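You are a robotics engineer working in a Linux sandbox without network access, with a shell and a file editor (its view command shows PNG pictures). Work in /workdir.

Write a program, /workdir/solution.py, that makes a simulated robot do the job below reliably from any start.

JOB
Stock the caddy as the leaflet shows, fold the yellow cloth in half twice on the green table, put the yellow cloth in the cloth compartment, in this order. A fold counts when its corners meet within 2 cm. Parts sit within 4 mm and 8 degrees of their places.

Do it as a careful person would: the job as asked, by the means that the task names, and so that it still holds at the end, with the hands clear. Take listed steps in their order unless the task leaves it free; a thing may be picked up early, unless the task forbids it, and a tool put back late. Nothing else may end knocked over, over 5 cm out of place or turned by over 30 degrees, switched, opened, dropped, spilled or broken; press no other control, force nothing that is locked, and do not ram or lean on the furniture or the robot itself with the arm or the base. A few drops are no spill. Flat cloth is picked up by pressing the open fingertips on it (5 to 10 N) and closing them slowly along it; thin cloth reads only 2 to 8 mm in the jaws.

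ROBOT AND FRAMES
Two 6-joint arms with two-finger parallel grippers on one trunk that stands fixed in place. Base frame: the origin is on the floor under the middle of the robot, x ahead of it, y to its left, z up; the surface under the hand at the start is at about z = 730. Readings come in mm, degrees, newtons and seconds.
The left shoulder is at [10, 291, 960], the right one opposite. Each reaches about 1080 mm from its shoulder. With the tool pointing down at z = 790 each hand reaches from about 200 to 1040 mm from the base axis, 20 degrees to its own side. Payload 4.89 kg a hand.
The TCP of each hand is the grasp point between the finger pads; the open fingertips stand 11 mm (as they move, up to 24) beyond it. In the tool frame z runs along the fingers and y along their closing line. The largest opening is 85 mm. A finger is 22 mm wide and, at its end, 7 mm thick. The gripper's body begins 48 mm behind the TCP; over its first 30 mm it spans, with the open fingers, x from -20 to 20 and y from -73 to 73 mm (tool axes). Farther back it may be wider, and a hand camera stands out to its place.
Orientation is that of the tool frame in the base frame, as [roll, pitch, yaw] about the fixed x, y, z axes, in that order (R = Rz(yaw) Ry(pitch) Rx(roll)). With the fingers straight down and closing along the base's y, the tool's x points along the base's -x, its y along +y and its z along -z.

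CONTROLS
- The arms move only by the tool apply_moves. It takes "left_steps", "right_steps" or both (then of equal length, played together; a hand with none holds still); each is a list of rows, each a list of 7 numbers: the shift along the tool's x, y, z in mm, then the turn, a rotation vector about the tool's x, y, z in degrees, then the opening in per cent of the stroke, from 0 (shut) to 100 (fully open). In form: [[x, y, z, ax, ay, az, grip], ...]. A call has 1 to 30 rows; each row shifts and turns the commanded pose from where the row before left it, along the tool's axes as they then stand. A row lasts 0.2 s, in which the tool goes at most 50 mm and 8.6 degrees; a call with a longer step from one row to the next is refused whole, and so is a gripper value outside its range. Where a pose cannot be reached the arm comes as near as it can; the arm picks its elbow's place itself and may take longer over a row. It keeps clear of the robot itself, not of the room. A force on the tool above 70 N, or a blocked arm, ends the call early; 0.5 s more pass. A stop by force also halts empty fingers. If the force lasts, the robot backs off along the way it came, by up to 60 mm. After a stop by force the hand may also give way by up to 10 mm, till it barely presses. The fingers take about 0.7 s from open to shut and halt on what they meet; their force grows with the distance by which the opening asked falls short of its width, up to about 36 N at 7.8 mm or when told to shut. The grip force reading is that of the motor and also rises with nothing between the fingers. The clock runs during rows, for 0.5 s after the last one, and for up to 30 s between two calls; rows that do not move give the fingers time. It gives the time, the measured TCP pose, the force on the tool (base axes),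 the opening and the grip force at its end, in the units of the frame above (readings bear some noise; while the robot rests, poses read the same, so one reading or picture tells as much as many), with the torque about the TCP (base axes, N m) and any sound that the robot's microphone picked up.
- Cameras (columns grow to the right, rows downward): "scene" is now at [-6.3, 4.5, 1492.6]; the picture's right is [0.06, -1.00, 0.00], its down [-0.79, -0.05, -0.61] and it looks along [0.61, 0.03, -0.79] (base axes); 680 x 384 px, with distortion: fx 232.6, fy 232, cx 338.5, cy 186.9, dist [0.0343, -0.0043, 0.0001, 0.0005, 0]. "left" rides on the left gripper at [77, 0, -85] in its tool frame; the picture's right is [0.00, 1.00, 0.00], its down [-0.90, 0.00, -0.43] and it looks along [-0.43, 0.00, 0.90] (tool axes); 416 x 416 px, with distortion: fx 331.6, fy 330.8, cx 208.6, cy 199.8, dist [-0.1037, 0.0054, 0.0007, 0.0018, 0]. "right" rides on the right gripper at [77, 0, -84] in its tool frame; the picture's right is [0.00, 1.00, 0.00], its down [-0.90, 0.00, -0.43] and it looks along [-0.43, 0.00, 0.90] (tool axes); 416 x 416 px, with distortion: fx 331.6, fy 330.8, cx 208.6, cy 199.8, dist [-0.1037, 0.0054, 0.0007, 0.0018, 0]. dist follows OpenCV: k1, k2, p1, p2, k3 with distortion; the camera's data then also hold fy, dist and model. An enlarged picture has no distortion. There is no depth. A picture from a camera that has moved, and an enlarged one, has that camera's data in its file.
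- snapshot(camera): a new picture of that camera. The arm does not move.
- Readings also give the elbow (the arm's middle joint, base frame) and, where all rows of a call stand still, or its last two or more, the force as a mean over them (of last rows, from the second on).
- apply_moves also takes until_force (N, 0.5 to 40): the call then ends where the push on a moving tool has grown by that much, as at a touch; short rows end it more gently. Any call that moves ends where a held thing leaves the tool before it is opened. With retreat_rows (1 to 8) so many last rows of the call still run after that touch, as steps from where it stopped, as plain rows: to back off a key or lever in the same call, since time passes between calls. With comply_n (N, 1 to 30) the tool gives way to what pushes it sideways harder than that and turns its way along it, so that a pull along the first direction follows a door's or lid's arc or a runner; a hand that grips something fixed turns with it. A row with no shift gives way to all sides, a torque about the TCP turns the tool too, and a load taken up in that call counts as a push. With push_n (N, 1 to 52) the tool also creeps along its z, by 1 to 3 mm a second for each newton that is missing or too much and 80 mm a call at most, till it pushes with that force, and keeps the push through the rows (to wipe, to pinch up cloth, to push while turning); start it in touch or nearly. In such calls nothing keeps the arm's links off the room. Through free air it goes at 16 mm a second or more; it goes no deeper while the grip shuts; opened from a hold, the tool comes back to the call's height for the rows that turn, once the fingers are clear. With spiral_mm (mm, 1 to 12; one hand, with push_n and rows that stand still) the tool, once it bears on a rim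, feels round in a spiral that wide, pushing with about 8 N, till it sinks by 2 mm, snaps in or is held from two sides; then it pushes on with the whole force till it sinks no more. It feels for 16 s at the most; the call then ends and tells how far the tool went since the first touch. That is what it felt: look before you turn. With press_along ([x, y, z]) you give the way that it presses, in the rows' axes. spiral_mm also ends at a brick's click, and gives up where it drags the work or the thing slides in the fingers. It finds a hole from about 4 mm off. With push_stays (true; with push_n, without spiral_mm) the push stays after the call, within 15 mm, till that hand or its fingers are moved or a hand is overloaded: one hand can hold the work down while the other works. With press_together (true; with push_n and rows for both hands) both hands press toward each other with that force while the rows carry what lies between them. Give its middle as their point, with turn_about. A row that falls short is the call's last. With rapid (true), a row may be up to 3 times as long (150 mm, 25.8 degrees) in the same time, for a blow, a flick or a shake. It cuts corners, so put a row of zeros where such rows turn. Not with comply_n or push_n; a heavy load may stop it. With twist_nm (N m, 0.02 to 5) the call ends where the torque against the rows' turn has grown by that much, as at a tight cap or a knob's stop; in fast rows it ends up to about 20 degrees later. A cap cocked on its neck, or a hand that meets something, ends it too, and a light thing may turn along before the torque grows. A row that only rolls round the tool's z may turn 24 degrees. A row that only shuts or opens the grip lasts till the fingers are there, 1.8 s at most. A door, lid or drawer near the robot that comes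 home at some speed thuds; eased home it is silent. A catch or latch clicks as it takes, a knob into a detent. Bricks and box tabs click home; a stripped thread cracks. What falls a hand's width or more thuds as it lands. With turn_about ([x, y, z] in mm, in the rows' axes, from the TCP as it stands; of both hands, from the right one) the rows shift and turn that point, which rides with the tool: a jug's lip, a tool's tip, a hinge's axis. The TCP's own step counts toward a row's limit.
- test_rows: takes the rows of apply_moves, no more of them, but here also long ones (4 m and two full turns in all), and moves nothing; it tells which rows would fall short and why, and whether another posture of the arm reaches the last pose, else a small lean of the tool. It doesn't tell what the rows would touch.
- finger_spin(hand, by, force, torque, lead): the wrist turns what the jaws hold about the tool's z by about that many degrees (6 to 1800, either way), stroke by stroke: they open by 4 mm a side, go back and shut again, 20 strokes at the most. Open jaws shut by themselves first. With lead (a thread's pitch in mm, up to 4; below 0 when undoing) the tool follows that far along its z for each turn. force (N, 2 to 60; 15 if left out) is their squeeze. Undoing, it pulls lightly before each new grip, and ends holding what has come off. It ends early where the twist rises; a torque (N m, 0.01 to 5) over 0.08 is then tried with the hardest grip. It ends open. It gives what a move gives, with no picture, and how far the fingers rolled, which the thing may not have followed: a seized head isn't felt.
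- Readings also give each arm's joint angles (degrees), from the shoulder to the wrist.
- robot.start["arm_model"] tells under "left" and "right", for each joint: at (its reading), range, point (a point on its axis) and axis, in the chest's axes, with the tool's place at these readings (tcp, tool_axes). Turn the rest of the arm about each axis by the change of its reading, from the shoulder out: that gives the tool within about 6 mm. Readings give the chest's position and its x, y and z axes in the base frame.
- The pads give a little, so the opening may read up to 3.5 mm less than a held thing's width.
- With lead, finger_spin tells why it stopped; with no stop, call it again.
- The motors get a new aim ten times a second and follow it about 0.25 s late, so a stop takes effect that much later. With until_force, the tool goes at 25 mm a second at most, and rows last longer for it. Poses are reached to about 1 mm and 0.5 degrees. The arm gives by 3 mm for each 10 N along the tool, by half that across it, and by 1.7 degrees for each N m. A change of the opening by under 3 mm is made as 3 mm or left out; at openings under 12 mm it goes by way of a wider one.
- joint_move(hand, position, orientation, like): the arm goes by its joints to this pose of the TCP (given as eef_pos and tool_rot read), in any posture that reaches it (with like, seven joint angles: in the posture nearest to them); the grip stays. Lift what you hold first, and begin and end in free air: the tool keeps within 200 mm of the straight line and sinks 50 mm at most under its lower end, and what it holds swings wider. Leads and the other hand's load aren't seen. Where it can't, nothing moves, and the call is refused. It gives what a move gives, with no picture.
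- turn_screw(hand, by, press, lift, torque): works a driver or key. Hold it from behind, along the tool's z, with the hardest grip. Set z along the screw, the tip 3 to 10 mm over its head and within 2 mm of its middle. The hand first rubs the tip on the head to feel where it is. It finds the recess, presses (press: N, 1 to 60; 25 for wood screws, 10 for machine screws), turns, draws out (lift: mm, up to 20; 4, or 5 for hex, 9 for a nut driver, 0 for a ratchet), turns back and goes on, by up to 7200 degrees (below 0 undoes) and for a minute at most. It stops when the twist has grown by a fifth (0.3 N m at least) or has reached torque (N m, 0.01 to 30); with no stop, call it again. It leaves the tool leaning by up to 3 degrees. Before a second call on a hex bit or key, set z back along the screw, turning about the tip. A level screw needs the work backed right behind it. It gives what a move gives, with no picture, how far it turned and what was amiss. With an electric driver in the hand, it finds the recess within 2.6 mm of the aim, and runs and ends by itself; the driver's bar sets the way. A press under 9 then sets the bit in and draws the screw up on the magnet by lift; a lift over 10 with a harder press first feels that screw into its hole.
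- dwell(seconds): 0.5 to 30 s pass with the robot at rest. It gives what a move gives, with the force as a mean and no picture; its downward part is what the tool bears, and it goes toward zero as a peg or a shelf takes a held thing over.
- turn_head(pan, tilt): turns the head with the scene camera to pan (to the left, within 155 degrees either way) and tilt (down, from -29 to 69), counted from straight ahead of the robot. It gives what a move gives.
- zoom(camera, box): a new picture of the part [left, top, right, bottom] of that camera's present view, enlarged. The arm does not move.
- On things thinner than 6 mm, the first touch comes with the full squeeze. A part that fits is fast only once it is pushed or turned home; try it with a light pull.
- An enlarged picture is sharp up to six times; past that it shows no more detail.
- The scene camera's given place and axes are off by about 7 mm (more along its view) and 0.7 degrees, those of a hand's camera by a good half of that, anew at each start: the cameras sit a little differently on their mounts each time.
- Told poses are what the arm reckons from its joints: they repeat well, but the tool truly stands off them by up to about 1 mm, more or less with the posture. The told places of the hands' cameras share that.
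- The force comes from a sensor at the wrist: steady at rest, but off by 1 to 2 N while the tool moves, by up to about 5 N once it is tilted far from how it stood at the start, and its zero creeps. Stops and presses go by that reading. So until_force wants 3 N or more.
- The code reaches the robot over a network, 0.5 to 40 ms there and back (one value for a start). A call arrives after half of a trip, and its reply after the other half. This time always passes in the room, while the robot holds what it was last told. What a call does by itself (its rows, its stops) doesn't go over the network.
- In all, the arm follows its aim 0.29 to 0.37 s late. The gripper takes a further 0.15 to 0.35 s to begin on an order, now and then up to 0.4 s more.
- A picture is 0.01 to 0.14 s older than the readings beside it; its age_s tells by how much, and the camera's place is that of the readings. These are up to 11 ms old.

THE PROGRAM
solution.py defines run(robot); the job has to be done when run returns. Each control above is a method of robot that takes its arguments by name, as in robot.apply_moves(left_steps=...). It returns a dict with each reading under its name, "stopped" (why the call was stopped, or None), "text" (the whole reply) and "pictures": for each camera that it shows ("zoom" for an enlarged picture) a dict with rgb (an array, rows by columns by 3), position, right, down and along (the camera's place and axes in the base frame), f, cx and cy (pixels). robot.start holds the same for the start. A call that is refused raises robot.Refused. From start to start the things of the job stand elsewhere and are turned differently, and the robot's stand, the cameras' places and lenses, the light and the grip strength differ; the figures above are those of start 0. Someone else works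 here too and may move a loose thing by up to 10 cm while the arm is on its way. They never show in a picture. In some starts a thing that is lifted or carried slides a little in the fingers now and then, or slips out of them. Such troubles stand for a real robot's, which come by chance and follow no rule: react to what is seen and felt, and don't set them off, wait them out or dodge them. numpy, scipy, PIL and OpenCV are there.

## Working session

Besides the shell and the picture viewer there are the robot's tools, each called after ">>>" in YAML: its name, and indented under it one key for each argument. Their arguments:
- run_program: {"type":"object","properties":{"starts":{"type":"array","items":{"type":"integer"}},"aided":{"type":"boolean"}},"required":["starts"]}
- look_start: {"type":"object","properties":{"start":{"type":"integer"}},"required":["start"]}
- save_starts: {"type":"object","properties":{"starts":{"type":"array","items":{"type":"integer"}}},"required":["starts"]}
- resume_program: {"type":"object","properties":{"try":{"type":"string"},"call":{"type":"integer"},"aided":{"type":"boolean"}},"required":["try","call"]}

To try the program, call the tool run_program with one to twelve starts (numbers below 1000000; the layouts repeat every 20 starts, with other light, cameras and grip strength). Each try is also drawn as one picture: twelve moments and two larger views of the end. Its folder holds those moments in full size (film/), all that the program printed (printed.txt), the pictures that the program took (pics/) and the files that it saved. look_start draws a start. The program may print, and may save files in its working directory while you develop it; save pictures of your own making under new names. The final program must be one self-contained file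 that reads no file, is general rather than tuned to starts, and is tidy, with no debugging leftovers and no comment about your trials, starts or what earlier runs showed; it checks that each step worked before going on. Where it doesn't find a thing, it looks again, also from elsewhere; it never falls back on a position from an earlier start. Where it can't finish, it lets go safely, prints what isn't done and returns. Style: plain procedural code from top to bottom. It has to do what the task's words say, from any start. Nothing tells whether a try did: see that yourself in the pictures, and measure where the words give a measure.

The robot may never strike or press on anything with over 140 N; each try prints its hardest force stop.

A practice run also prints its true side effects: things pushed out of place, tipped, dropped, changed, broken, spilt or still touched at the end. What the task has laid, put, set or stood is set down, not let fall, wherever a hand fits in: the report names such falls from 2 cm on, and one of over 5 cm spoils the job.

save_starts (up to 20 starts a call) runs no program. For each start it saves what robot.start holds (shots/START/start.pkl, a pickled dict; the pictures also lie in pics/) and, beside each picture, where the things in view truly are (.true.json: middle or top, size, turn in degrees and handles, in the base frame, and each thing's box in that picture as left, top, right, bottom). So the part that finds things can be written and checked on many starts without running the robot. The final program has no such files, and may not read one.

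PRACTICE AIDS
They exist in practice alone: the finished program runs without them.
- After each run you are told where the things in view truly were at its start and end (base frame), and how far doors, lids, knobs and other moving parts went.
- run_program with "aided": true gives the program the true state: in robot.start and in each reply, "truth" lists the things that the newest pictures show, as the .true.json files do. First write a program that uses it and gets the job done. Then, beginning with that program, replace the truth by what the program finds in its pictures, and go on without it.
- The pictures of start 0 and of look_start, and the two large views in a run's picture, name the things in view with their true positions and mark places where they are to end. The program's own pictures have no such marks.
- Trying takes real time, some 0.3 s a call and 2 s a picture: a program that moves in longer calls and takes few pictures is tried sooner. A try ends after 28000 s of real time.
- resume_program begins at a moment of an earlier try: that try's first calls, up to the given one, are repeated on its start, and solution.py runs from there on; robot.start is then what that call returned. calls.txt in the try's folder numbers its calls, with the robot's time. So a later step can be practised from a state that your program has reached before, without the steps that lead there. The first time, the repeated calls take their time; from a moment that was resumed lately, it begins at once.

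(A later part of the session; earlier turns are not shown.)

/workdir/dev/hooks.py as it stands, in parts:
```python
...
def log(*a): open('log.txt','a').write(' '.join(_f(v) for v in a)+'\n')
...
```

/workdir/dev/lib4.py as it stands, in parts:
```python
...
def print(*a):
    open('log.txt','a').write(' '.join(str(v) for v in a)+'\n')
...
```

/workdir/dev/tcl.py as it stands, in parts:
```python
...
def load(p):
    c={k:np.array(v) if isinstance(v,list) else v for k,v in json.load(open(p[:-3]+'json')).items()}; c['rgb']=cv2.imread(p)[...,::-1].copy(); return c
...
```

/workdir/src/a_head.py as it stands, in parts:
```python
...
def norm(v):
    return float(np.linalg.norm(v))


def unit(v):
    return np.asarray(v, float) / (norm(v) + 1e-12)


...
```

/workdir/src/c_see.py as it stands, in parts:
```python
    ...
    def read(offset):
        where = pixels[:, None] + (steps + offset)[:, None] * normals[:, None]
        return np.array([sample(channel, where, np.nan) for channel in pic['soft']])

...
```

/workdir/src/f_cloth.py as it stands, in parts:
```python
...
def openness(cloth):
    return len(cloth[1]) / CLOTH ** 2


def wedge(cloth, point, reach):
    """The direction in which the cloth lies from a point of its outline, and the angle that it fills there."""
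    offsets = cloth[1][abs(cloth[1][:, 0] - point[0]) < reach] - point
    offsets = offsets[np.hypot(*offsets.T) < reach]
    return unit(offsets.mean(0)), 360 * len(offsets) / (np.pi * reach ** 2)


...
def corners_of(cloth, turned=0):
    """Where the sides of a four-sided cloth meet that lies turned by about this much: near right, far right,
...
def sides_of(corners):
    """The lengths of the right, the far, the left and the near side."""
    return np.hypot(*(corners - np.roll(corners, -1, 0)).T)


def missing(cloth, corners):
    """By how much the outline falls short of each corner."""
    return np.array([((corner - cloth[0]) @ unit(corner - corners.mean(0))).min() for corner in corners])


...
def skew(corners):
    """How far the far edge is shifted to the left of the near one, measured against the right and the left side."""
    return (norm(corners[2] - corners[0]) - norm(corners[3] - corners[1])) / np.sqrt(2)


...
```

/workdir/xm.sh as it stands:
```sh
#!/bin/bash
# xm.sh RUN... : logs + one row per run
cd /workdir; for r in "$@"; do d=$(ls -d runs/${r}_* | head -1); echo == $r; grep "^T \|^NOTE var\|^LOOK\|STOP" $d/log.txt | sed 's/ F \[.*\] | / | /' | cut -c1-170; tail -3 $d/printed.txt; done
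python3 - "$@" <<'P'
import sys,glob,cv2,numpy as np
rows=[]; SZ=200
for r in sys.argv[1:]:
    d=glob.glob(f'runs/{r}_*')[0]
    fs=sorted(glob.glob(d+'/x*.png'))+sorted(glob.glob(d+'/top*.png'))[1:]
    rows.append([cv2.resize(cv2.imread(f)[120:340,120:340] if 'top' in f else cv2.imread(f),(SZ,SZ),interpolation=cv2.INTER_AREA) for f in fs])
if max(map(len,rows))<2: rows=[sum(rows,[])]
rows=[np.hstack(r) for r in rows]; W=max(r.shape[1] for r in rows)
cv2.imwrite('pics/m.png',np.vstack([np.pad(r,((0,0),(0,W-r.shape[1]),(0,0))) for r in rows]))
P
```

```bash
cd /workdir; for r in 047 048 049 050 051 052; do grep "^def run" -A9 runs/${r}_*/solution.py | tail -8 | cut -c1-200 | grep -i "iron\|fold_over\|pat"; done; ./xm.sh 049 050 051 052 2>/dev/null | grep -v "pressed\|^$"; for d in runs/031_* runs/025_*; do grep -B3 "^FOLD1" $d/log.txt | grep "^LOOK" | cut -c1-150; done
```

```text
    ahead,across=fold_over(strip,*[(25,(11,4)),(0,(9.5,8)),(35,(14,-20))][v])
    iron2(c[3],unit(-1.5*ahead-across),50,(1.5,1,2.5)[v])
    ahead,across=fold_over(strip,*[(25,(11,4)),(0,(9.5,8)),(35,(14,-20))][v])
    iron2(c[3],unit(-1.5*ahead-across),50,(1.5,1,2.5)[v])
== 049
LOOK 1 _run_co t 211.0 open 0.50 sides [134.5 272.1 136.3 272.5] miss [1.11 -2.3 -2.8 0.41] gaps (274 8 272 10 281 265)
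NOTE variant 1
T shut     t 222.5 tip [683 156 1] w 2.4 | ( 700  395   6) ( 698  155   2) ( 697  155  23) ( 702  386   5) max 241 open 0.46
T half     t 225.6 tip [680 300 68] w 2.0 | ( 700  395   6) ( 692  308  61) ( 690  322  76) ( 702  386   5) max 103 open 0.29
T laid     t 228.0 tip [680 362 12] w 2.0 | ( 699  396   5) ( 692  370   6) ( 689  383  20) ( 702  388   3) max 27 open 0.25
T free     t 231.3 tip [680 406 82] w 16.0 | ( 699  397   4) ( 695  372  12) ( 691  397   4) ( 702  389   4) max 27 open 0.26
T plowed   t 239.8 tip [560 398 50] w 40.0 | ( 678  367   5) ( 641  362  13) ( 674  376   4) ( 672  361   4) max 38 open 0.23
T ironed   t 251.1 tip [582 376 49] w 72.0 | ( 661  357   3) ( 625  366  12) ( 662  381   1) ( 657  356   3) max 41 open 0.23
T ironed   t 264.4 tip [695 375 45] w 72.4 | ( 661  357   3) ( 625  366  12) ( 662  381   1) ( 657  356   3) max 41 open 0.23
LOOK 2 module t 267.5 open 0.22 sides [76.4 147.2 155.4 160.1] miss [2.9 6.2 2.1 21.3] gaps (38 41 26 4 24 35)
LOOK 3 module t 269.8 open 0.22 sides [77.5 146.8 155.6 159.0] miss [3.0 6.2 2.3 17.2] gaps (38 41 26 4 24 35)
== 050
LOOK 1 _run_co t 211.0 open 0.50 sides [134.5 272.1 136.3 272.5] miss [1.11 -2.3 -2.8 0.41] gaps (274 8 272 10 281 265)
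NOTE variant 2
T squeezed t 227.6 tip [684 134 0] w 3.2 | ( 703  390   7) ( 692  127   3) ( 697  123  24) ( 706  376   4) max 268 open 0.45
T half     t 230.9 tip [685 299 67] w 3.2 | ( 703  390   6) ( 693  295  74) ( 697  307  92) ( 706  376   5) max 120 open 0.25
T laid     t 233.4 tip [686 369 12] w 3.2 | ( 702  390   6) ( 695  366  19) ( 698  377  36) ( 706  378   4) max 33 open 0.22
T free     t 236.8 tip [685 413 81] w 16.4 | ( 704  391   4) ( 702  376  12) ( 687  433  14) ( 708  381   4) max 59 open 0.24
T plowed   t 243.8 tip [559 398 49] w 40.4 | ( 657  425   4) ( 637  428  17) ( 659  488   9) ( 653  416   5) max 72 open 0.25
T ironed   t 257.3 tip [581 377 44] w 72.4 | ( 626  420   4) ( 611  434  16) ( 661  474  10) ( 619  415   3) max 73 open 0.24
T ironed   t 270.8 tip [695 375 45] w 72.8 | ( 626  420   4) ( 611  434  16) ( 661  474  10) ( 619  415   3) max 73 open 0.24
LOOK 2 module t 273.9 open 0.23 sides [161.2 116.4 103.6 179.8] miss [23.8 -1.6 -7.6 22.2] gaps (24 64 73 9 65 24)
LOOK 3 module t 276.4 open 0.23 sides [150.9 112.0 112.1 175.0] miss [21.3 -8.4 -7.5 19.1] gaps (24 64 73 9 65 24)
== 051
LOOK 1 _run_co t 195.7 open 0.50 sides [273.3 136.8 276.4 134.6] miss [-2.2 1.13 -2.3 5.3] gaps (275 9 271 12 282 264)
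NOTE variant 0
T start    t 195.7 tip [744 302 379] w 85.1 | ( 637  486   2) ( 825  286   6) ( 831  282  12) ( 649  483   3) max 282 open 0.51
T shut     t 210.7 tip [786 299 1] w 6.1 | ( 638  485   3) ( 803  312   2) ( 804  311  12) ( 653  482   3) max 241 open 0.44
T right w 3.2
T laid     t 215.4 tip [645 456 10] w 2.5 | ( 637  487   3) ( 662  470  12) ( 660  473  20) ( 650  486   3) max 32 open 0.25
T right w 2.9
T free     t 220.2 tip [604 502 87] w 17.7 | ( 638  487   1) ( 646  493  17) ( 639  498  15) ( 651  486   1) max 22 open 0.26
LOOK 2 module t 225.3 open 0.25 sides [136.8 136.2 136.4 136.6] miss [0.73 0.80 1.29 4.7] gaps (19 9 22 13 18 18)
T ironed   t 237.4 tip [643 485 48] w 72.0 | ( 637  490   1) ( 644  500  12) ( 635  506  11) ( 650  490   1) max 24 open 0.27
LOOK 3 module t 240.7 open 0.26 sides [136.3 143.3 136.9 134.2] miss [1.5 0.55 2.4 2.7] gaps (16 11 24 13 19 16)
== 052
LOOK 1 _run_co t 195.7 open 0.50 sides [273.1 136.9 276.4 134.5] miss [-2.3 1.09 -2.2 5.3] gaps (275 9 271 12 282 264)
NOTE variant 1
T start    t 195.7 tip [744 302 380] w 85.1 | ( 637  486   2) ( 825  286   6) ( 831  282  12) ( 649  483   3) max 282 open 0.51
T shut     t 209.9 tip [786 299 1] w 6.5 | ( 638  485   3) ( 804  310   2) ( 805  311  12) ( 653  482   3) max 241 open 0.45
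T right w 6.1
T laid     t 214.7 tip [645 455 10] w 6.5 | ( 638  486   2) ( 665  464  11) ( 664  467  22) ( 649  484   3) max 38 open 0.25
T right w 2.9
T free     t 219.0 tip [611 495 90] w 18.4 | ( 638  486   1) ( 646  494  14) ( 634  500  12) ( 649  484   1) max 25 open 0.27
LOOK 2 module t 224.1 open 0.26 sides [135.2 141.9 138.5 142.3] miss [2.1 0.30 3.5 8.5] gaps (17 14 25 11 18 17)
T ironed   t 236.4 tip [638 489 48] w 72.8 | ( 638  490   1) ( 644  503  10) ( 632  509   8) ( 649  489   1) max 27 open 0.28
LOOK 3 module t 239.8 open 0.26 sides [134.6 147.8 140.6 139.6] miss [1.9 -0.58 6.3 5.2] gaps (17 14 27 11 21 17)
LOOK 14 run t 453.9 open 0.51 sides [274.8 133.2 274.3 142.8] miss [-1.08 0.46 6.8 5.7] gaps (11 260 30 270 270 260)
LOOK 10 run t 321.7 open 0.47 sides [274.5 138.0 278.7 119.5] miss [0.76 0.79 3.9 3.1] gaps (9 272 11 275 281 267)
LOOK 10 run t 289.5 open 0.50 sides [278.5 137.9 283.1 130.0] miss [-2.2 3.8 10.3 1.45] gaps (32 269 29 265 291 244)
LOOK 13 run t 412.4 open 0.50 sides [276.9 132.7 278.6 135.6] miss [-0.77 2.0 1.9 5.9] gaps (277 14 265 22 271 269)
LOOK 15 run t 468.1 open 0.49 sides [267.3 132.3 282.6 133.3] miss [2.9 -2.0 2.8 4.0] gaps (26 261 18 269 283 247)
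LOOK 6 run t 195.7 open 0.50 sides [273.3 136.7 276.4 134.7] miss [-2.3 1.37 -2.3 5.2] gaps (275 9 271 12 282 264)
LOOK 11 run t 311.3 open 0.50 sides [270.3 133.6 286.4 136.4] miss [-0.85 4.5 4.0 1.7] gaps (20 270 25 267 287 250)
LOOK 14 run t 441.7 open 0.49 sides [268.7 130.0 280.2 136.4] miss [1.15 -1.27 4.4 0.51] gaps (30 253 8 275 282 246)
LOOK 11 run t 344.6 open 0.50 sides [270.9 135.1 277.0 136.9] miss [1.16 0.19 0.77 5.6] gaps (275 3 275 3 278 273)
LOOK 11 run t 306.3 open 0.49 sides [270.5 131.8 275.8 134.9] miss [-1.6 -1.9 3.0 4.8] gaps (8 271 13 277 276 273)
LOOK 15 run t 347.2 open 0.50 sides [119.2 277.2 134.0 272.0] flaws [6.0 6.5 4.8 5.0] gaps (12 268 12 276 277 266)
LOOK 8 run t 207.7 open 0.50 sides [132.0 270.0 132.1 271.0] flaws [4.8 5.3 5.4 4.8] gaps (272 2 272 2 274 270)
LOOK 11 run t 274.0 open 0.50 sides [130.1 274.0 134.0 272.0] flaws [4.8 4.9 4.8 4.8] gaps (274 4 278 4 278 274)
LOOK 27 run t 532.3 open 0.50 sides [133.0 274.0 133.0 270.0] flaws [4.7 5.1 5.1 4.9] gaps (2 272 2 275 274 273)
LOOK 8 run t 210.9 open 0.50 sides [136.0 278.1 130.1 271.0] flaws [4.8 4.7 4.9 4.9] gaps (274 8 272 10 281 265)
LOOK 12 run t 284.8 open 0.50 sides [125.1 273.0 136.0 269.1] flaws [6.5 6.0 5.3 4.8] gaps (275 7 276 10 281 270)
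```

```bash
cd /workdir; cat > /tmp/e2.py <<'E'
import glob,re,numpy as np
for d in sorted(glob.glob('/workdir/runs/031_*')):
    L=open(d+'/log.txt').read().split('\n'); on=False; out=[]
    for l in L:
        if l.startswith('NOTE variant'): v=l.split()[6]
        if l.startswith('FLAT'): on=True
        if l.startswith('FOLD1'): break
        if on and l.startswith('TRACE'):
            A=[np.array(x.split(),float) for x in re.findall(r'\[([^\]]*)\]',l)]; O=np.array(A[2:6]); h=(A[0][2]+A[1][2])/2-730
            g=[np.linalg.norm(O[i]-O[(i+1)%4]) for i in range(4)]; pairs=((0,1),(2,3)) if g[0]+g[2]<g[1]+g[3] else ((1,2),(3,0))
            a=np.array([np.cos(np.radians(222)),np.sin(np.radians(222))]); b=np.array([-a[1],a[0]]); s=''
            if h<30 or 'carry' not in l:
                for i,j in pairs:
                    if O[i,2]<O[j,2]: i,j=j,i
                    e=O[i]-O[j]; s+=f'({e[:2]@a:.0f},{e[:2]@b:.0f},{e[2]:.0f})'
                out.append(s)
    print(d[-7:],v,' '.join(out[-4:]))
E
python3 /tmp/e2.py; grep -n "def corners_of" -A12 dev/f_cloth_025.py; ls runs/025_start0/*.pkl; cat dev/hooks.py | head -60
```

```text
_start0 18 (-3,11,4)(25,-2,14) (2,11,5)(27,-1,14) (-1,11,4)(27,-1,13) (-1,10,4)(27,-1,13)
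_start1 18 (4,7,1)(-8,-8,3) (2,9,1)(-10,-6,2) (2,9,1)(-10,-6,2) (2,9,1)(-10,-6,1)
start11 36 (199,-179,0)(-199,178,0) (173,-146,0)(-182,153,0) (25,20,2)(12,25,8) (25,20,1)(12,25,8)
start13 36 (-9,4,1)(-22,7,3) (14,-6,0)(-23,2,6) (12,-6,0)(-20,7,3) (12,-6,0)(-20,7,3)
start16 36 (-12,-24,0)(6,-15,13) (-13,-22,0)(6,-15,13) (-13,-23,0)(5,-15,13) (-14,-23,0)(4,-14,10)
start17 18 (-2,7,6)(-10,9,1) (-2,7,6)(-5,8,1) (-1,8,6)(-7,10,1) (-2,7,6)(-7,10,1)
start19 36 (-5,-19,8)(0,21,15) (-5,-17,7)(2,21,14) (-5,-17,8)(3,20,14) (-5,-17,8)(3,20,14)
_start2 36 
_start3 36 (4,-30,1)(-1,-9,2) (7,-37,4)(3,-9,2) (4,-28,8)(-0,-6,2) (4,-29,7)(0,-7,3)
_start4 18 (-2,3,1)(3,4,4) (-1,3,1)(-2,-4,0) (-1,3,1)(1,3,2) (-2,3,1)(1,3,1)
_start6 36 (-7,4,2)(2,-2,12) (-4,4,3)(4,-2,11) (-7,5,2)(4,-2,12) (-7,5,2)(4,-2,12)
_start7 18 
93:def corners_of(cloth):
94-    """The corners of a cloth that lies as a rectangle: near right, far right, far left and near left."""
95-    angle = wrap(cv2.minAreaRect(cloth[0].astype(np.float32))[2], 90)
96-    return np.array([cloth[0][np.argmax(cloth[0] @ way(angle + a))] for a in (-135, -45, 45, 135)])
97-
98-
99-def sides_of(corners):
100-    return np.hypot(*(corners - np.roll(corners, -1, 0)).T)
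101-
102-
103-# ---------------------------------------------------------------- handling the cloth
104-
105-def work_area():
runs/025_start0/looks.pkl

# ======== development hooks
import sys as _sys, pickle as _pk, time as _tm
_T={}; _PICS=[]
def _f(v):
    if isinstance(v,(tuple,list)): return '('+' '.join(_f(x) for x in v)+')'
    if isinstance(v,np.ndarray):
        if v.shape==(3,3): return 'R'+_f(Rotation.from_matrix(v).as_euler('xyz',degrees=True))
        return '['+' '.join(_f(x) for x in v)+']' if v.size<13 else f'<{v.shape}>'
    if isinstance(v,(float,np.floating)): return f'{v:.2f}' if abs(v)<1.5 else f'{v:.1f}'
    if isinstance(v,dict): return '{}'
    return str(v)
def log(*a): open('log.txt','a').write(' '.join(_f(v) for v in a)+'\n')
_call=call; _N=[0]
def call(control,**kw):
    r=_call(control,**kw); _N[0]+=1
    f=_sys._getframe(1); st=[]
    while f and len(st)<3:
        if f.f_code.co_name not in('move','go','w','<lambda>','call'): st.append(f'{f.f_code.co_name}:{f.f_lineno}')
        f=f.f_back
    hs=[h for h in HANDS if h+'_steps' in kw]
    log(f'#{_N[0]}',r.get('time'),control[:4],st[0],*[(h[0],np.array(r[h+'_eef_pos']),'F',np.array(r[h+'_ft_force']),'w',r[h+'_width'],'gf',round(r[h+'_grasp_force'])) for h in hs],*(['STOP',r['stopped'][15:80]] if r.get('stopped') else []))
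    ex=[l for l in r.get('text','').split('\n') if l.strip() and not l.startswith(('left','right','chest','head','time','truth','scene','zoom'))]
    ex=[l for l in ex if not l.startswith('stopped')]
    if ex and control=='apply_moves': log('     TEXT',' | '.join(ex)[:200])
    for t in r.get('truth') or []:
        n=t['name'].replace('orange ',''); o=_T.get(n)
        if 'centre' in t and n!='yellow cloth' and 'shirt' not in n and o and (norm(np.subtract(o['centre'],t['centre']))>1.5 or abs(o.get('tilt',0)-t.get('tilt',0))>1): log('     TRUTH',n,np.array(t['centre']),'tilt',t.get('tilt'),'yaw',t.get('yaw'),'was',np.array(o['centre']))
        _T[n]=t
    return r
def _wrap(n,show=lambda a,r:r):
    g=globals()[n]
    def w(*a,**k):
        r=g(*a,**k); log('   ',n,*[x for x in a if isinstance(x,str)],'->',show(a,r)); return r
    globals()[n]=w
def _err(a,r):
    t=_T.get(a[1]); return (r[1],'err',middle(a[1],r[0])-t['centre']) if t else r
def _held(a,r):
    t=_T.get(a[1]); _PICS.append(({k:v for k,v in a[0].items() if k in('rgb','position','right','down','along','f','fy','cx','cy','dist')},a[1],a[2],measured('right'),S['caddy'],t)); _pk.dump(_PICS,open('held.pkl','wb'))
    return (r[1],'d',r[0][0]-a[2][0],r[0][1]-a[2][1],'err',middle(a[1],held_pose(r[0]))-t['centre'] if t else 0)
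for _n in('fit_mount','fit_caddy','upside_down','seated','parts_from_hand','table_bounds','find_leaflet'): _wrap(_n)
_wrap('fit_resting',_err); _wrap('plan_grasp',lambda a,r:(r[0],round(heading(r[1][1][:,1])-90),r[2])); _wrap('likeness',lambda a,r:r) if 0 else 0

_lk=likeness
def likeness(pic,name,pose,shifts):
    r=_lk(pic,name,pose,shifts)
    if len(shifts)==1: log('    likeness',name,r)
    return r
```

```bash
cd /workdir; cat > /tmp/e3.py <<'E'
import pickle,glob,numpy as np,cv2,sys,re
G={}; src=''.join(open(f'/workdir/src/{f}').read() for f in ('a_head.py','b_move.py','c_see.py','f_cloth.py')); exec(src,G); globals().update(G)
rows=[]
for d in sorted(glob.glob('/workdir/runs/031_*')+glob.glob('/workdir/runs/025_*')+glob.glob('/workdir/runs/02[6-9]_*')+glob.glob('/workdir/runs/030_*')):
    try: L=pickle.load(open(d+'/looks.pkl','rb'))
    except: continue
    for i,(who,o,O,*_) in enumerate(L):
        o=np.asarray(o,float)
        if O is None or o.ndim!=2 or cv2.contourArea(o.astype(np.float32))/274**2<0.9: continue
        m=o.min(0)-3; mask=cv2.fillPoly(np.zeros((500,500),np.uint8),[np.round(o-m).astype(np.int32)],1); yy,xx=np.nonzero(mask); cl=(o,np.c_[xx,yy]+m)
        C=corners_of(cl); mi=missing(cl,C); sd=sides_of(C)
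        tipsx=np.array([o[np.argmax(o@unit(c-C.mean(0)))] for c in C]); ts=sides_of(tipsx)
        T=np.array([O[np.argmin(np.hypot(*(O[:,:2]-c).T))] for c in C])
        for k in range(4):
            e=np.hypot(np.hypot(*(T[k,:2]-C[k])),T[k,2]-731)
            rows.append((d[-11:],i+1,k,e,T[k,2]-730,mi[k],wedge(cl,tipsx[k],16)[1],wedge(cl,tipsx[k],40)[1],np.hypot(*(tipsx[k]-C[k])),min(sd[k],sd[k-1]),min(ts[k],ts[k-1]),skew(C),skew(tipsx),skew(T[:,:2]),openness(cl)))
A=np.array([r[3:] for r in rows]); print(len(A))
names='e z miss w16 w40 tipoff side tside skC skT skTrue open'.split()
for lo,hi in((0,4),(4,7),(7,10),(10,15),(15,99)):
    s=(A[:,0]>=lo)&(A[:,0]<hi); print(lo,hi,s.sum(),*[f'{n} {np.percentile(A[s,j],[5,50,95]).round(0).astype(int)}' for j,n in enumerate(names) if n in('z','miss','w16','w40','tipoff')])
for name,ok in dict(miss=A[:,2]<4.5,tipoff=A[:,5]<5,w=(abs(A[:,3]-104)<22)&(abs(A[:,4]-95)<14),both=(A[:,5]<5)&(abs(A[:,3]-104)<22)&(abs(A[:,4]-95)<14),tight=(A[:,5]<5)&(abs(A[:,3]-100)<14)&(abs(A[:,4]-94)<9)).items():
    print(name,[(int((ok&s).sum()),int(s.sum())) for s in ((A[:,0]<5),(A[:,0]>=5)&(A[:,0]<9),(A[:,0]>=9)&(A[:,0]<14),A[:,0]>=14)])
g=A[:,0].reshape(-1,4).max(1)<9; B=A[::4][g]; print(g.sum(),'skew err C',np.std(B[:,8]-B[:,10]),'T',np.std(B[:,9]-B[:,10]),np.polyfit(B[:,8],B[:,10],1))
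for r in rows:
    if r[3]>9 and r[8]<5 and abs(r[6]-104)<22: print(r[:3],np.round(r[3:11]))
E
python3 /tmp/e3.py
```

```text
956
0 4 262 z [1 1 3] miss [-1  2  5] w16 [100 113 125] w40 [ 93 100 108] tipoff [1 3 6]
4 7 255 z [1 1 6] miss [-3  2  7] w16 [ 91 111 129] w40 [ 86 100 112] tipoff [1 5 8]
7 10 169 z [ 1  4 10] miss [-5  1  9] w16 [ 82 106 142] w40 [ 80  95 119] tipoff [ 2  5 10]
10 15 115 z [ 1  7 14] miss [-8  2 10] w16 [ 72 112 132] w40 [ 71 100 119] tipoff [ 2  8 14]
15 99 155 z [ 1  1 21] miss [-5 10 25] w16 [103 137 155] w40 [ 91 123 138] tipoff [ 6 15 32]
miss [(297, 361), (200, 285), (110, 132), (40, 178)]
tipoff [(275, 361), (143, 285), (47, 132), (9, 178)]
w [(331, 361), (236, 285), (99, 132), (50, 178)]
both [(264, 361), (131, 285), (44, 132), (9, 178)]
tight [(150, 361), (104, 285), (27, 132), (7, 178)]
37 skew err C 5.38091412836576 T 2.8705239808560514 [ 0.90504613 -0.14686648]
('/025_start0', 12, 2) [ 13.  14.  -2. 110.  93.   2. 261. 265.]
('/025_start0', 13, 2) [ 13.  14.  -3. 107.  91.   4. 269. 268.]
('/025_start2', 10, 1) [ 10.  10.   4. 105.  96.   4. 257. 259.]
('/025_start2', 11, 1) [  9.  10.   3. 105.  96.   3. 264. 264.]
('/025_start2', 12, 1) [ 10.  10.   2. 103.  94.   2. 259. 264.]
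('/025_start2', 13, 1) [  9.  10.   3. 106.  96.   3. 265. 266.]
('/025_start9', 9, 0) [  9.  10.  -2. 107.  95.   2. 257. 265.]
('/025_start9', 10, 0) [  9.  10.  -2. 104.  95.   3. 254. 258.]
('/025_start9', 11, 0) [  9.  10.  -3. 104.  95.   3. 251. 262.]
('/028_start0', 16, 3) [  9.   9.  -3.  91.  83.   4. 263. 254.]
('/028_start0', 17, 3) [  9.   9.  -3.  90.  83.   4. 263. 254.]
('028_start10', 9, 1) [ 11.   8.  -4.  85.  84.   4. 261. 258.]
('028_start10', 17, 1) [  9.   5.  -4. 101.  91.   4. 267. 269.]
('028_start10', 19, 1) [  9.   5.  -4.  98.  90.   4. 268. 271.]
('028_start10', 20, 1) [  9.   5.  -4.  98.  90.   5. 269. 272.]
('028_start11', 10, 0) [ 14.   1.  -0.  85.  93.   3. 237. 229.]
('028_start13', 17, 1) [  9.   9.   4. 114. 104.   5. 265. 262.]
('/028_start2', 7, 0) [ 11.   1.  -3. 103.  97.   4. 236. 241.]
('/028_start2', 14, 0) [  9.  10.   3.  89.  93.   3. 264. 261.]
('/028_start2', 14, 1) [ 11.  12.   2. 114.  97.   2. 264. 257.]
('/028_start2', 15, 0) [  9.  10.   3.  89.  93.   3. 264. 261.]
('/028_start2', 15, 1) [ 11.  12.   2. 111.  97.   2. 264. 257.]
('/028_start2', 16, 1) [ 13.  14.  -1. 118.  98.   1. 260. 254.]
('/028_start2', 17, 1) [ 10.  11.   2. 122. 103.   2. 270. 265.]
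('/028_start2', 18, 1) [ 11.  12.  -0. 119. 102.   2. 266. 268.]
('/028_start7', 12, 2) [ 13.  13.  -0.  94.  90.   3. 267. 270.]
('/028_start7', 13, 2) [ 12.  13.   0. 100.  92.   1. 266. 269.]
('029_start11', 10, 0) [ 11.   1.  -1. 120. 107.   1. 250. 251.]
('029_start16', 8, 2) [ 13.  13.   1. 103. 102.   2. 257. 248.]
('029_start16', 9, 2) [ 11.  12.  -3. 104.  95.   4. 261. 257.]
('/029_start2', 7, 1) [ 14.  15.   2. 113.  99.   2. 273. 268.]
('/029_start2', 8, 1) [ 15.  15.   2. 113.  99.   3. 270. 268.]
('/029_start2', 9, 1) [ 14.  14.  -1. 112.  98.   4. 268. 268.]
('/029_start3', 6, 3) [ 16.  17.  -2. 107.  89.   4. 241. 241.]
('/029_start3', 7, 3) [ 15.  15.   1. 103.  89.   4. 258. 238.]
('/029_start3', 8, 3) [ 15.  15.   1. 110.  90.   3. 257. 238.]
('/029_start3', 9, 3) [ 15.  15.   1. 107.  91.   2. 258. 239.]
('/029_start3', 10, 0) [ 10.   1.   1. 124. 111.   3. 254. 253.]
('/029_start3', 10, 2) [ 10.  10.   2. 105.  95.   3. 273. 266.]
('/029_start3', 11, 0) [ 11.   1.   0. 120. 108.   4. 253. 253.]
('/029_start3', 11, 2) [ 10.  10.   2. 101.  94.   3. 273. 266.]
('/029_start4', 10, 2) [ 12.  11.   2. 122. 104.   4. 269. 264.]
('/029_start7', 5, 2) [ 11.   1.   3. 122. 109.   5. 256. 255.]
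('/029_start8', 13, 0) [  9.   1.   0. 120. 105.   3. 258. 253.]
('/029_start9', 6, 0) [ 10.   5.  -2. 107.  95.   4. 252. 251.]
('030_start13', 5, 0) [ 12.  11.   3. 114.  93.   5. 255. 245.]
('/030_start6', 14, 0) [ 14.  14.   2.  86.  85.   4. 267. 267.]
('/030_start6', 16, 0) [ 12.  12.   4.  88.  87.   4. 269. 271.]
('/031_start0', 11, 2) [ 12.  12.   2. 115. 102.   3. 264. 268.]
('/031_start0', 13, 2) [ 10.  10.   2. 118. 102.   3. 251. 264.]
('031_start19', 8, 0) [ 13.   1.   2. 119. 102.   3. 256. 256.]
('/031_start2', 9, 0) [ 11.   1.   1. 121. 105.   1. 240. 227.]
('/031_start6', 8, 1) [ 17.  17.   2. 124. 102.   5. 267. 259.]
('/031_start6', 9, 1) [ 14.  14.   1. 121. 102.   3. 267. 263.]
('/031_start6', 10, 1) [ 12.  13.   1. 123. 103.   3. 270. 266.]
```

```bash
cd /workdir; cat src/e_parts.py; grep -n "def table_bounds" -A32 src/*.py | cut -d- -f3- | cut -c1-170
```

```text
# ---------------------------------------------------------------- first look

def calibrate(hand):
    """Look at the caddy's rims from three sides to learn how the hand's camera sits and where the caddy is."""
    for attempt in range(3):
        pics = []
        for x, y, yaw, lean in ((-60, 40, 80, 0), (-120, 0, 0, 0), (-50, -40, -90, -10)):
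            R = down(S['caddy'][2] + yaw * SIDE[hand], lean)
            go(hand, *view(in_caddy([x, y * SIDE[hand], 25]), R, 245), wait=2)
            pics.append(call('snapshot', camera=hand)['pictures'][hand])
        mount, caddy, support = fit_mount(pics, S['caddy'])
        if support > 400:
            S['mount'][hand], S['caddy'] = mount, caddy
            return park(hand)
        park(hand)
        S['caddy'] = caddy_from_head()
    raise RuntimeError("the caddy's holders weren't made out")


def caddy_from_head():
    for pan, tilt in ((None, None), (0, 52), (-25, 48), (25, 48)):
        if pan is not None:
            call('turn_head', pan=pan, tilt=tilt)
        score, caddy = spot_caddy(head_picture(), (650, -50), 380)
        if score > 0.6:
            pic = head_picture(in_caddy([0, 0, 10], caddy), 330)
            return fit_caddy(pic, match_rims(pic, caddy, 21, np.arange(-6, 7, 1.5)))[0]
    raise RuntimeError("the caddy wasn't found")


def survey():
    move({hand: [(PARKED[hand], down(), 85)] for hand in HANDS}, wait=1)
    S['caddy'] = caddy_from_head()
    calibrate('left')
    calibrate('right')
    S['head shift'] = flat(S['caddy'] - caddy_from_head())
    wide = dict(S['wide'], position=S['wide']['position'] + S['head shift'])
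    S['table'] = table_bounds(wide, S['caddy'])
    score, S['leaflet'] = find_leaflet(wide, S['caddy'])
    if score < 0.4:
        raise RuntimeError("the leaflet wasn't found")
    parts_from_head()


def loose_parts():
    return [name for name in PARTS if name not in S['stocked']]


def parts_from_head():
    """Note where the head sees parts standing on the table."""
    near, right, _ = S['table']
    centre = np.array([near + 270, right + 250, TABLE])
    pic = head_picture(centre, 580)
    for name in S['stocked']:
        blank_out(pic, name, S['parts'][name])
    for name in loose_parts():
        score, pose = spot_part(pic, name, centre, 300)
        if score > 0.4:
            S['parts'][name] = pose
            blank_out(pic, name, pose)


def parts_from_hand(wanted, around, half):
    """Note the parts that the right hand's camera shows clearly near a point. Tells whether the wanted one, which
    may also have fallen over, is among them."""
    pic, seen = snapshot('right'), []
    for name in S['stocked']:
        blank_out(pic, name, S['parts'][name])
    for name in loose_parts():
        fits = [fit_resting(pic, name, S['parts'][name]) if name in S['parts'] else (None, 0.0)]
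        for fallen in (False, True):
            if not fallen or (name == wanted and (max(fit[1] for fit in fits) < 0.85 or name in S['dropped'])):
                score, pose = spot_part(pic, name, flat(around, TABLE), half, fallen)
                if score > 0.35:
                    fits.append(fit_resting(pic, name, pose))
        pose, agreement = max(fits, key=lambda fit: fit[1])
        if agreement > 0.68:
            S['parts'][name] = same_way_up(name, pose)
            blank_out(pic, name, pose)
            seen.append(name)
    return wanted in seen


def flipped(name, pose):
    return pose[0] + pose[1][:, 2] * height(name), pose[1] @ turn([180, 0, 0])


def same_way_up(name, pose):
    """The outlines of two parts don't tell top from foot, so what was known of that is kept."""
    known = S['parts'].get(name)
    if name in ('fuse pack', 'heat paste') and known and known[1][:, 2] @ pose[1][:, 2] < -0.7:
        return flipped(name, pose)
    return pose


def search(name, last_seen):
    """Look for a part from above, beginning where it was last."""
    near, right, _ = S['table']
    spots = [np.array([near + x, right + y, TABLE]) for x in (130, 330, 480) for y in (130, 330, 530)]
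    for spot in [flat(last_seen, TABLE)] + sorted(spots, key=lambda spot: norm(spot[:2] - last_seen[:2])):
        poses = [view(spot, down(0, lean), distance) for distance in (330, 400, 470) for lean in (-8, 5, 20, 35)]
        points = hand_points(85)
        for p, R in poses:
            if p[2] > TABLE + 150 and reachable('right', p, R) and clearance(p + points @ R.T) > 25:
                travel('right', p, R, 85)
                if parts_from_hand(name, spot, 170):
                    return
                break
    park('right')
    parts_from_head()
    if name not in S['parts']:
        raise RuntimeError(f"the {name} wasn't found")


# ---------------------------------------------------------------- stocking the caddy
# How a part is held is told by its foot and its axes in the tool frame.

def backed_off(p, R, z):
    """The pose moved back along the fingers to a height over the table."""
    return p + R[:, 2] * (TABLE + z - p[2]) / R[2, 2], R


def held_pose(held):
    p, R = measured('right')
    return p + R @ held[0], R @ held[1]


def upright_lean(held):
    """The lean of the hand at which the held part stands upright."""
    return heading(-held[1][::-2, 2])


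def next_lean(held, lean):
    """The lean at which a part that was taken at this lean can rest most nearly upright."""
    leans = [a for a in (lean, lean - 90, lean + 90) if -60 < a < 50]
    return min(leans, key=lambda a: abs(wrap(a - upright_lean(held))))


def fits_holder(name, held, span, lean):
    return span == PARTS[name]['width'] and abs(upright_lean(held) - lean) < 5 and -10 < lean < 34


def grasps(name):
    """The ways to close the right hand on a part as it rests: effort, yaw, lean, pose, span and how it is held."""
    foot, axes = S['parts'][name]
    axis, part = axes[:, 2], PARTS[name]
    if name == 'fuse pack':
        closings = [(axes[:, k], span) for k, span in ((1, part['width']), (0, 50)) if abs(axes[2, k]) < 0.5]
    elif abs(axis[2]) > 0.7:
        closings = [(flat(way(angle)), part['width']) for angle in range(0, 180, 15)]
    else:
        closings = [(unit(np.cross(UP, axis)), part['width'])]
    for closing, span in closings:
        for yaw in (wrap(heading(closing) - 90), wrap(heading(closing) + 90)):
            for lean in (0, 8, -8, 16, -16, 24, -24, 32, 36, 45, -45, -55):
                R = down(yaw, lean)
                below = 10 * abs(R[2, 2]) + 11 * abs(R[2, 0])
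                pads = foot + axis * (part['hold'] + below if axis[2] > 0.7 else height(name) * (0.62 + 0.3 * axis[2]))
                pads[2] = max(pads[2], TABLE + below + 3)
                p = pads - R[:, 2] * (finger_length(span) - 10)
                own = axes if name == 'fuse pack' else np.c_[np.cross(R[:, 1], axis), R[:, 1], axis]
                held = ((foot - p) @ R * [1, 0, 1], R.T @ own)
                if fits_holder(name, held, span, lean):
                    effort = abs(yaw) / 30 + abs(lean) / 3
                else:
                    effort = 14 + abs(wrap(next_lean(held, lean) - upright_lean(held))) / 6 + abs(yaw) / 60 + abs(lean) / 30
                yield effort, yaw, lean, (p, R), span, held


def plan_grasp(name):
    """The grasp with the most room and the least effort: its lean, pose, span and how the part is then held."""
    best = (np.inf,)
    for effort, yaw, lean, (p, R), span, held in sorted(grasps(name), key=lambda grasp: grasp[0]):
        high = backed_off(p, R, 150)[0]
        if effort < best[0] and reachable('right', p, R) and reachable('right', high, R):
            points = hand_points(span + JAW_ROOM) @ R.T
            room = min(clearance(q + points, name) for q in np.linspace(p, high, 5))
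            cost = effort + max(0, 12 - room) + 10 * max(0, 4 - room)
            if cost < best[0] and (p + points)[:, 2].min() > TABLE + 1:
                best = (cost, lean, (p, R), span, held)
    if best[0] == np.inf:
        raise RuntimeError(f'the {name} is out of reach')
    return best[1:]


def pick(name):
    """Take a part as it rests. Gives the hand's lean, the span in the jaws and how the part is held, or None."""
    for attempt in range(4):
        before = middle(name, S['parts'][name])
        _, pose, span, _ = plan_grasp(name)
        travel('right', *backed_off(*pose, 150), span + JAW_ROOM)
        if not parts_from_hand(name, before, 130):
            return None
        lean, pose, span, _ = plan_grasp(name)
        if norm(middle(name, S['parts'][name]) - before) > 25:
            continue
        top = max((S['parts'][name][0] + corners @ S['parts'][name][1].T)[:, 2].max() for _, corners in pieces(name))
        travel('right', *backed_off(*pose, 150), span + JAW_ROOM, then=[backed_off(*pose, top - TABLE + 42)])
        closer, agreement = fit_resting(snapshot('right'), name, S['parts'][name])
        shift = middle(name, closer) - middle(name, S['parts'][name])
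        if agreement > 0.5 and norm(shift) < 3:
            break
    else:
        return None
    _, _, _, held = plan_grasp(name)
    p, R = pose[0] + shift, pose[1]
    reached = go('right', p, until_force=4) or norm(measured('right')[0] - p) < 2
    if reached:
        go('right', opening=span - 10)
    if not reached or abs(width('right') - span + 1) > 4:
        go('right', opening=span + JAW_ROOM, wait=2)
        go('right', *backed_off(p, R, 150))
        return None
    del S['parts'][name]
    return lean, span, (held[0] + (p - measured('right')[0]) @ R * [1, 0, 1], held[1])


def load_points(name, span, held):
    """Points on the hand and on the part in it, in the tool frame."""
    corners = np.vstack([corners[::3] if len(corners) > 8 else corners for _, corners in pieces(name)])
    return np.vstack([hand_points(span), held[0] + np.vstack([corners, corners * [1, 1, 0.6]]) @ held[1].T])


def carry(name, span, held, p, R):
    """Take the held part to a pose, no higher than its way needs. Tells whether it is still in the fingers."""
    points = load_points(name, span, held)
    start = S['aim']['right']
    for rise in range(45, 200, 20):
        first = backed_off(*start, start[0][2] - TABLE + rise) if start[1][2, 2] < -0.8 else (start[0] + UP * rise, start[1])
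        lowest = (p + points @ R.T)[:, 2].min() - TABLE
        stations = [first] + route('right', first, (p + UP * max(0, rise - lowest), R))
        clouds = [q + points @ A.T for q, A in along_route(stations)]
        if min(min(clearance(cloud), cloud[:, 2].min() - TABLE) for cloud in clouds) > 12:
            break
    move({'right': stations + [(p, R)]}, step=32, wait=1)
    return abs(width('right') - span) < 5 and not S['reply']['stopped']


def set_down(name, span, held, lean):
    """Put the held part on a free spot of the table, as nearly upright as the grasp allows."""
    near, right, _ = S['table']
    body, hand = load_points(name, span, held)[len(hand_points(span)):], hand_points(span + JAW_ROOM)
    here, best = measured('right')[0], (np.inf,)
    for yaw in range(-180, 180, 30):
        R = down(yaw, next_lean(held, lean))
        axis = R @ held[1][:, 2]
        awkward = abs(wrap(heading(-axis))) / 15 if abs(axis[2]) < 0.7 else abs(yaw) / 60
        for spot in ((near + x, right + y) for x in range(100, 400, 45) for y in range(80, 330, 45)):
            p = flat(np.subtract(spot, (body @ R.T).mean(0)[:2]), TABLE - (body @ R.T)[:, 2].min())
            effort = awkward + norm(p - here) / 150
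            if effort < best[0] and reachable('right', p, R) and reachable('right', p + UP * 130, R):
                cost = effort + max(0, 60 - clearance(p + body @ R.T)) / 4 + max(0, 20 - clearance(p + hand @ R.T))
                if cost < best[0]:
                    best = (cost, p, R)
    _, p, R = best
    if not carry(name, span, held, p + UP * 18, R):
        return False
    go('right', p - UP * 4, step=4, until_force=4)
    S['parts'][name] = held_pose(held)
    go('right', opening=span + JAW_ROOM, wait=1)
    go('right', *backed_off(*S['aim']['right'], 150))
    return True


def over_holder(name, held, z):
    """The hand's pose that holds the part upright over its holder, with its foot at a height over the table."""
    R = down(S['caddy'][2], upright_lean(held))
    return in_caddy([*PARTS[name]['place'][:2], z]) - R @ held[0], R


def upside_down(pic, name, pose):
    """Whether a held fuse pack lacks its print on top, or the heat paste shows its label's lines the wrong way up."""
    foot, axes = pose
    light = tones(pic)[2]
    if name == 'fuse pack':
        top = sample(light, project(pic, foot + (grid(1, 0.1) * [17, 4, 0] + UP * height(name)) @ axes.T))
        return np.percentile(top, 70) - np.percentile(top, 10) < 0.25
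    if name == 'heat paste':
        facing = heading((pic['position'] - foot) @ axes)
        heights = np.arange(8, 30.1, 0.5)
        side = np.array([[flat(14 * way(facing + angle), z) for angle in range(-40, 41, 8)] for z in heights])
        profile = np.median(sample(light, project(pic, foot + side @ axes.T)), axis=1)
        return heights[3:-3][np.argmax(profile[:-6] + profile[6:] - 2 * profile[3:-3])] < 18.5
    return False


def refind_caddy(pic):
    """Correct the caddy's pose from a hand's picture. Tells whether enough of its rims were seen."""
    for half, angles in ((6, (0,)), (120, range(-12, 13, 3))):
        caddy, support = fit_caddy(pic, match_rims(pic, S['caddy'], half, angles))
        if support > 45:
            shift = flat(caddy - S['caddy'])
            S['caddy'] = caddy
            for name in S['stocked']:
                S['parts'][name] = holder_pose(name)
            return norm(shift)
    return None


def holder_pose(name):
    return in_caddy([*PARTS[name]['place'][:2], CADDY_FLOOR]), spin(S['caddy'][2])


def insert(name, span, held, lean):
    """Set the held part into its holder, or else back on the table. Tells whether it went into the holder."""
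    rim = PARTS[name]['place'][2]
    for attempt in range(3):
        if not carry(name, span, held, *over_holder(name, held, rim + 20)):
            return False
        pic = snapshot('right')
        shift = refind_caddy(pic)
        if shift is None or shift < 8:
            break
    if name in S['dropped'] and upside_down(pic, name, held_pose(held)):
        set_down(name, span, flipped(name, held), lean)
        return False
    axis = held[1][:, 2]
    off_centre = fit_state(pic, name, lambda x: held_pose((held[0] + [0, x[0], 0] + x[1] * axis, held[1])), (0, 0), (0.5, 3))[2][0]
    p, R = over_holder(name, (held[0] + [0, np.clip(off_centre, -1, 1), 0], held[1]), rim + 12)
    go('right', p, R, wait=1)
    go('right', shifted('right', flat(p - measured('right')[0])))
    go('right', shifted('right', -UP * (rim + 18 - CADDY_FLOOR)), step=4, until_force=6)
    for limit, feeling in ((CADDY_FLOOR + 3, {}), (rim - 5.5, {'spiral_mm': 4})):
        if held_pose(held)[0][2] > TABLE + limit and width('right') > span - 5:
            move({'right': [(None,)] * 6}, push_n=9, press_along=(-UP @ R).tolist(), **feeling)
    if held_pose(held)[0][2] > TABLE + rim - 5.5 and not S['reply']['stopped'] and width('right') > span - 5:
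        set_down(name, span, held, lean)
        return False
    go('right', opening=span + (4 if name == 'tape roll' else 9), wait=1)
    go('right', lifted('right', 150), wait=1)
    return True


def seated(name):
    """Whether the right hand's camera sees the part standing in its holder, from where it is or from the side."""
    for yaw in (None, -50, 40):
        if yaw is not None:
            travel('right', *view(holder_pose(name)[0], down(yaw, 8), 270), 85)
        pic = snapshot('right')
        refind_caddy(pic)
        pose, agreement = fit_resting(pic, name, holder_pose(name))
        likely = likeness(pic, name, pose, np.zeros((1, 3)))[0]
        if agreement > 0.5 and likely > 0.25 and norm(pose[0] - holder_pose(name)[0]) < 3.5:
            return True
    return False


def stock(name):
    last_seen = in_caddy([0, -230, 0])
    for attempt in range(10):
        if name not in S['parts']:
            search(name, last_seen)
        grasp = pick(name)
        if grasp is None:
            last_seen = S['parts'].pop(name)[0]
            continue
        lean, span, held = grasp
        taken = measured('right')[0]
        if not fits_holder(name, held, span, lean):
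            set_down(name, span, held, lean)
        elif insert(name, span, held, lean) and seated(name):
            S['stocked'].append(name)
            S['parts'][name] = holder_pose(name)
            return
        if name not in S['parts']:
            S['dropped'].add(name)
            last_seen = (taken + measured('right')[0]) / 2
    raise RuntimeError(f"the {name} didn't get into its holder")

src/d_find.py:101:def table_bounds(pic, caddy):
    """The green top's near edge (its green front shows before it), and its right and left edges."""
    xs, ys = np.arange(-350, 600, 4.0) + caddy[0], np.arange(-600, 950, 4.0) + caddy[1]
    points = np.stack([*np.meshgrid(xs, ys, indexing='ij'), np.full((len(xs), len(ys)), TABLE)], -1)
    green = sample(coloured(pic, 'table'), project(pic, points)) > 0.5
    rows, columns = (np.flatnonzero(green.sum(axis) > 0.4 * green.sum(axis).max()) for axis in (1, 0))
    return xs[rows[0]] + 17, ys[columns[0]], ys[columns[-1]]


def find_leaflet(pic, caddy):
    """The middle of the leaflet's front foot and its turn: pale paper above a line, green before and beside it."""
    paper = np.array([(0.36 * z, y, z) for y in np.linspace(-203, 203, 15) for z in (7, 20)])
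    green = np.array([(-7, y, 0) for y in np.linspace(-203, 203, 15)] +
                     [(0.36 * z, y, z) for y in (-219, 219) for z in (5, 15, 25, 35)])
    shifts = np.array([(x, y, 0) for x in range(60, 420, 4) for y in range(-260, 261, 6)]) + flat(caddy, TABLE)
    angles = np.arange(-15, 16, 1.5)
    scores = np.array([sweep(pic, coloured(pic, 'white'), paper @ spin(a).T, shifts) *
                       sweep(pic, coloured(pic, 'table'), green @ spin(a).T, shifts) for a in angles])
    a, i = np.unravel_index(scores.argmax(), scores.shape)
    return scores.max(), (shifts[i], angles[a])


# ---------------------------------------------------------------- finding the parts

def height(name):
    return PARTS[name]['shape'][-1][1][-1][0]


def radius(name):
    return norm(FUSE_HALF) if name == 'fuse pack' else PARTS[name]['width'] / 2


def middle(name, pose):
```

```bash
cd /workdir; python3 - <<'E'
import cv2,numpy as np,glob,pickle
ims=[]
for s in range(20):
    f=glob.glob(f'shots/{s}/pics/*scene.png')+glob.glob(f'shots/{s}/*scene.png')
    im=cv2.imread(f[0])[:330,:480]; im=cv2.resize(im,(384,264)); cv2.putText(im,str(s),(3,16),0,.6,(0,0,255),2); ims.append(im)
cv2.imwrite('pics/m.png',np.vstack([np.hstack(ims[i:i+5]) for i in range(0,20,5)]))
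st=pickle.load(open('shots/15/start.pkl','rb')); 
for j in st['arm_model']['left'] if isinstance(st['arm_model']['left'],list) else st['arm_model']['left'].items(): print(j)
E
```

```text
('at', [7.02, 13.29, 0.0, 97.17, 110.31, 89.95, 7.09])
('range', [[-170.0, 170.0], [-95.0, 112.0], [0.0, 0.0], [2.0, 164.0], [-66.0, 273.0], [-170.0, 170.0], [-175.0, 175.0]])
('point', [[60.0, 420.0, 0.0], [43.1, 283.0, 0.0], [43.1, 283.0, 0.0], [156.1, 401.1, 413.6], [520.6, 356.2, 276.7], [505.1, 230.2, 276.7], [604.1, 217.9, 176.4]])
('axis', [[0.0, 0.0, -1.0], [0.1223, 0.9925, 0.0], [0.0, 0.0, 0.0], [0.1223, 0.9925, 0.0], [-0.1223, -0.9925, 0.0], [0.9925, -0.1223, -0.0025], [0.0026, 0.0006, 1.0]])
('slides', [False, False, False, False, False, False, False])
('tcp', [603.7, 217.8, 34.4])
('tool_axes', [[-1.0, -0.0012, 0.0026], [-0.0012, 1.0, -0.0006], [-0.0026, -0.0006, -1.0]])
```

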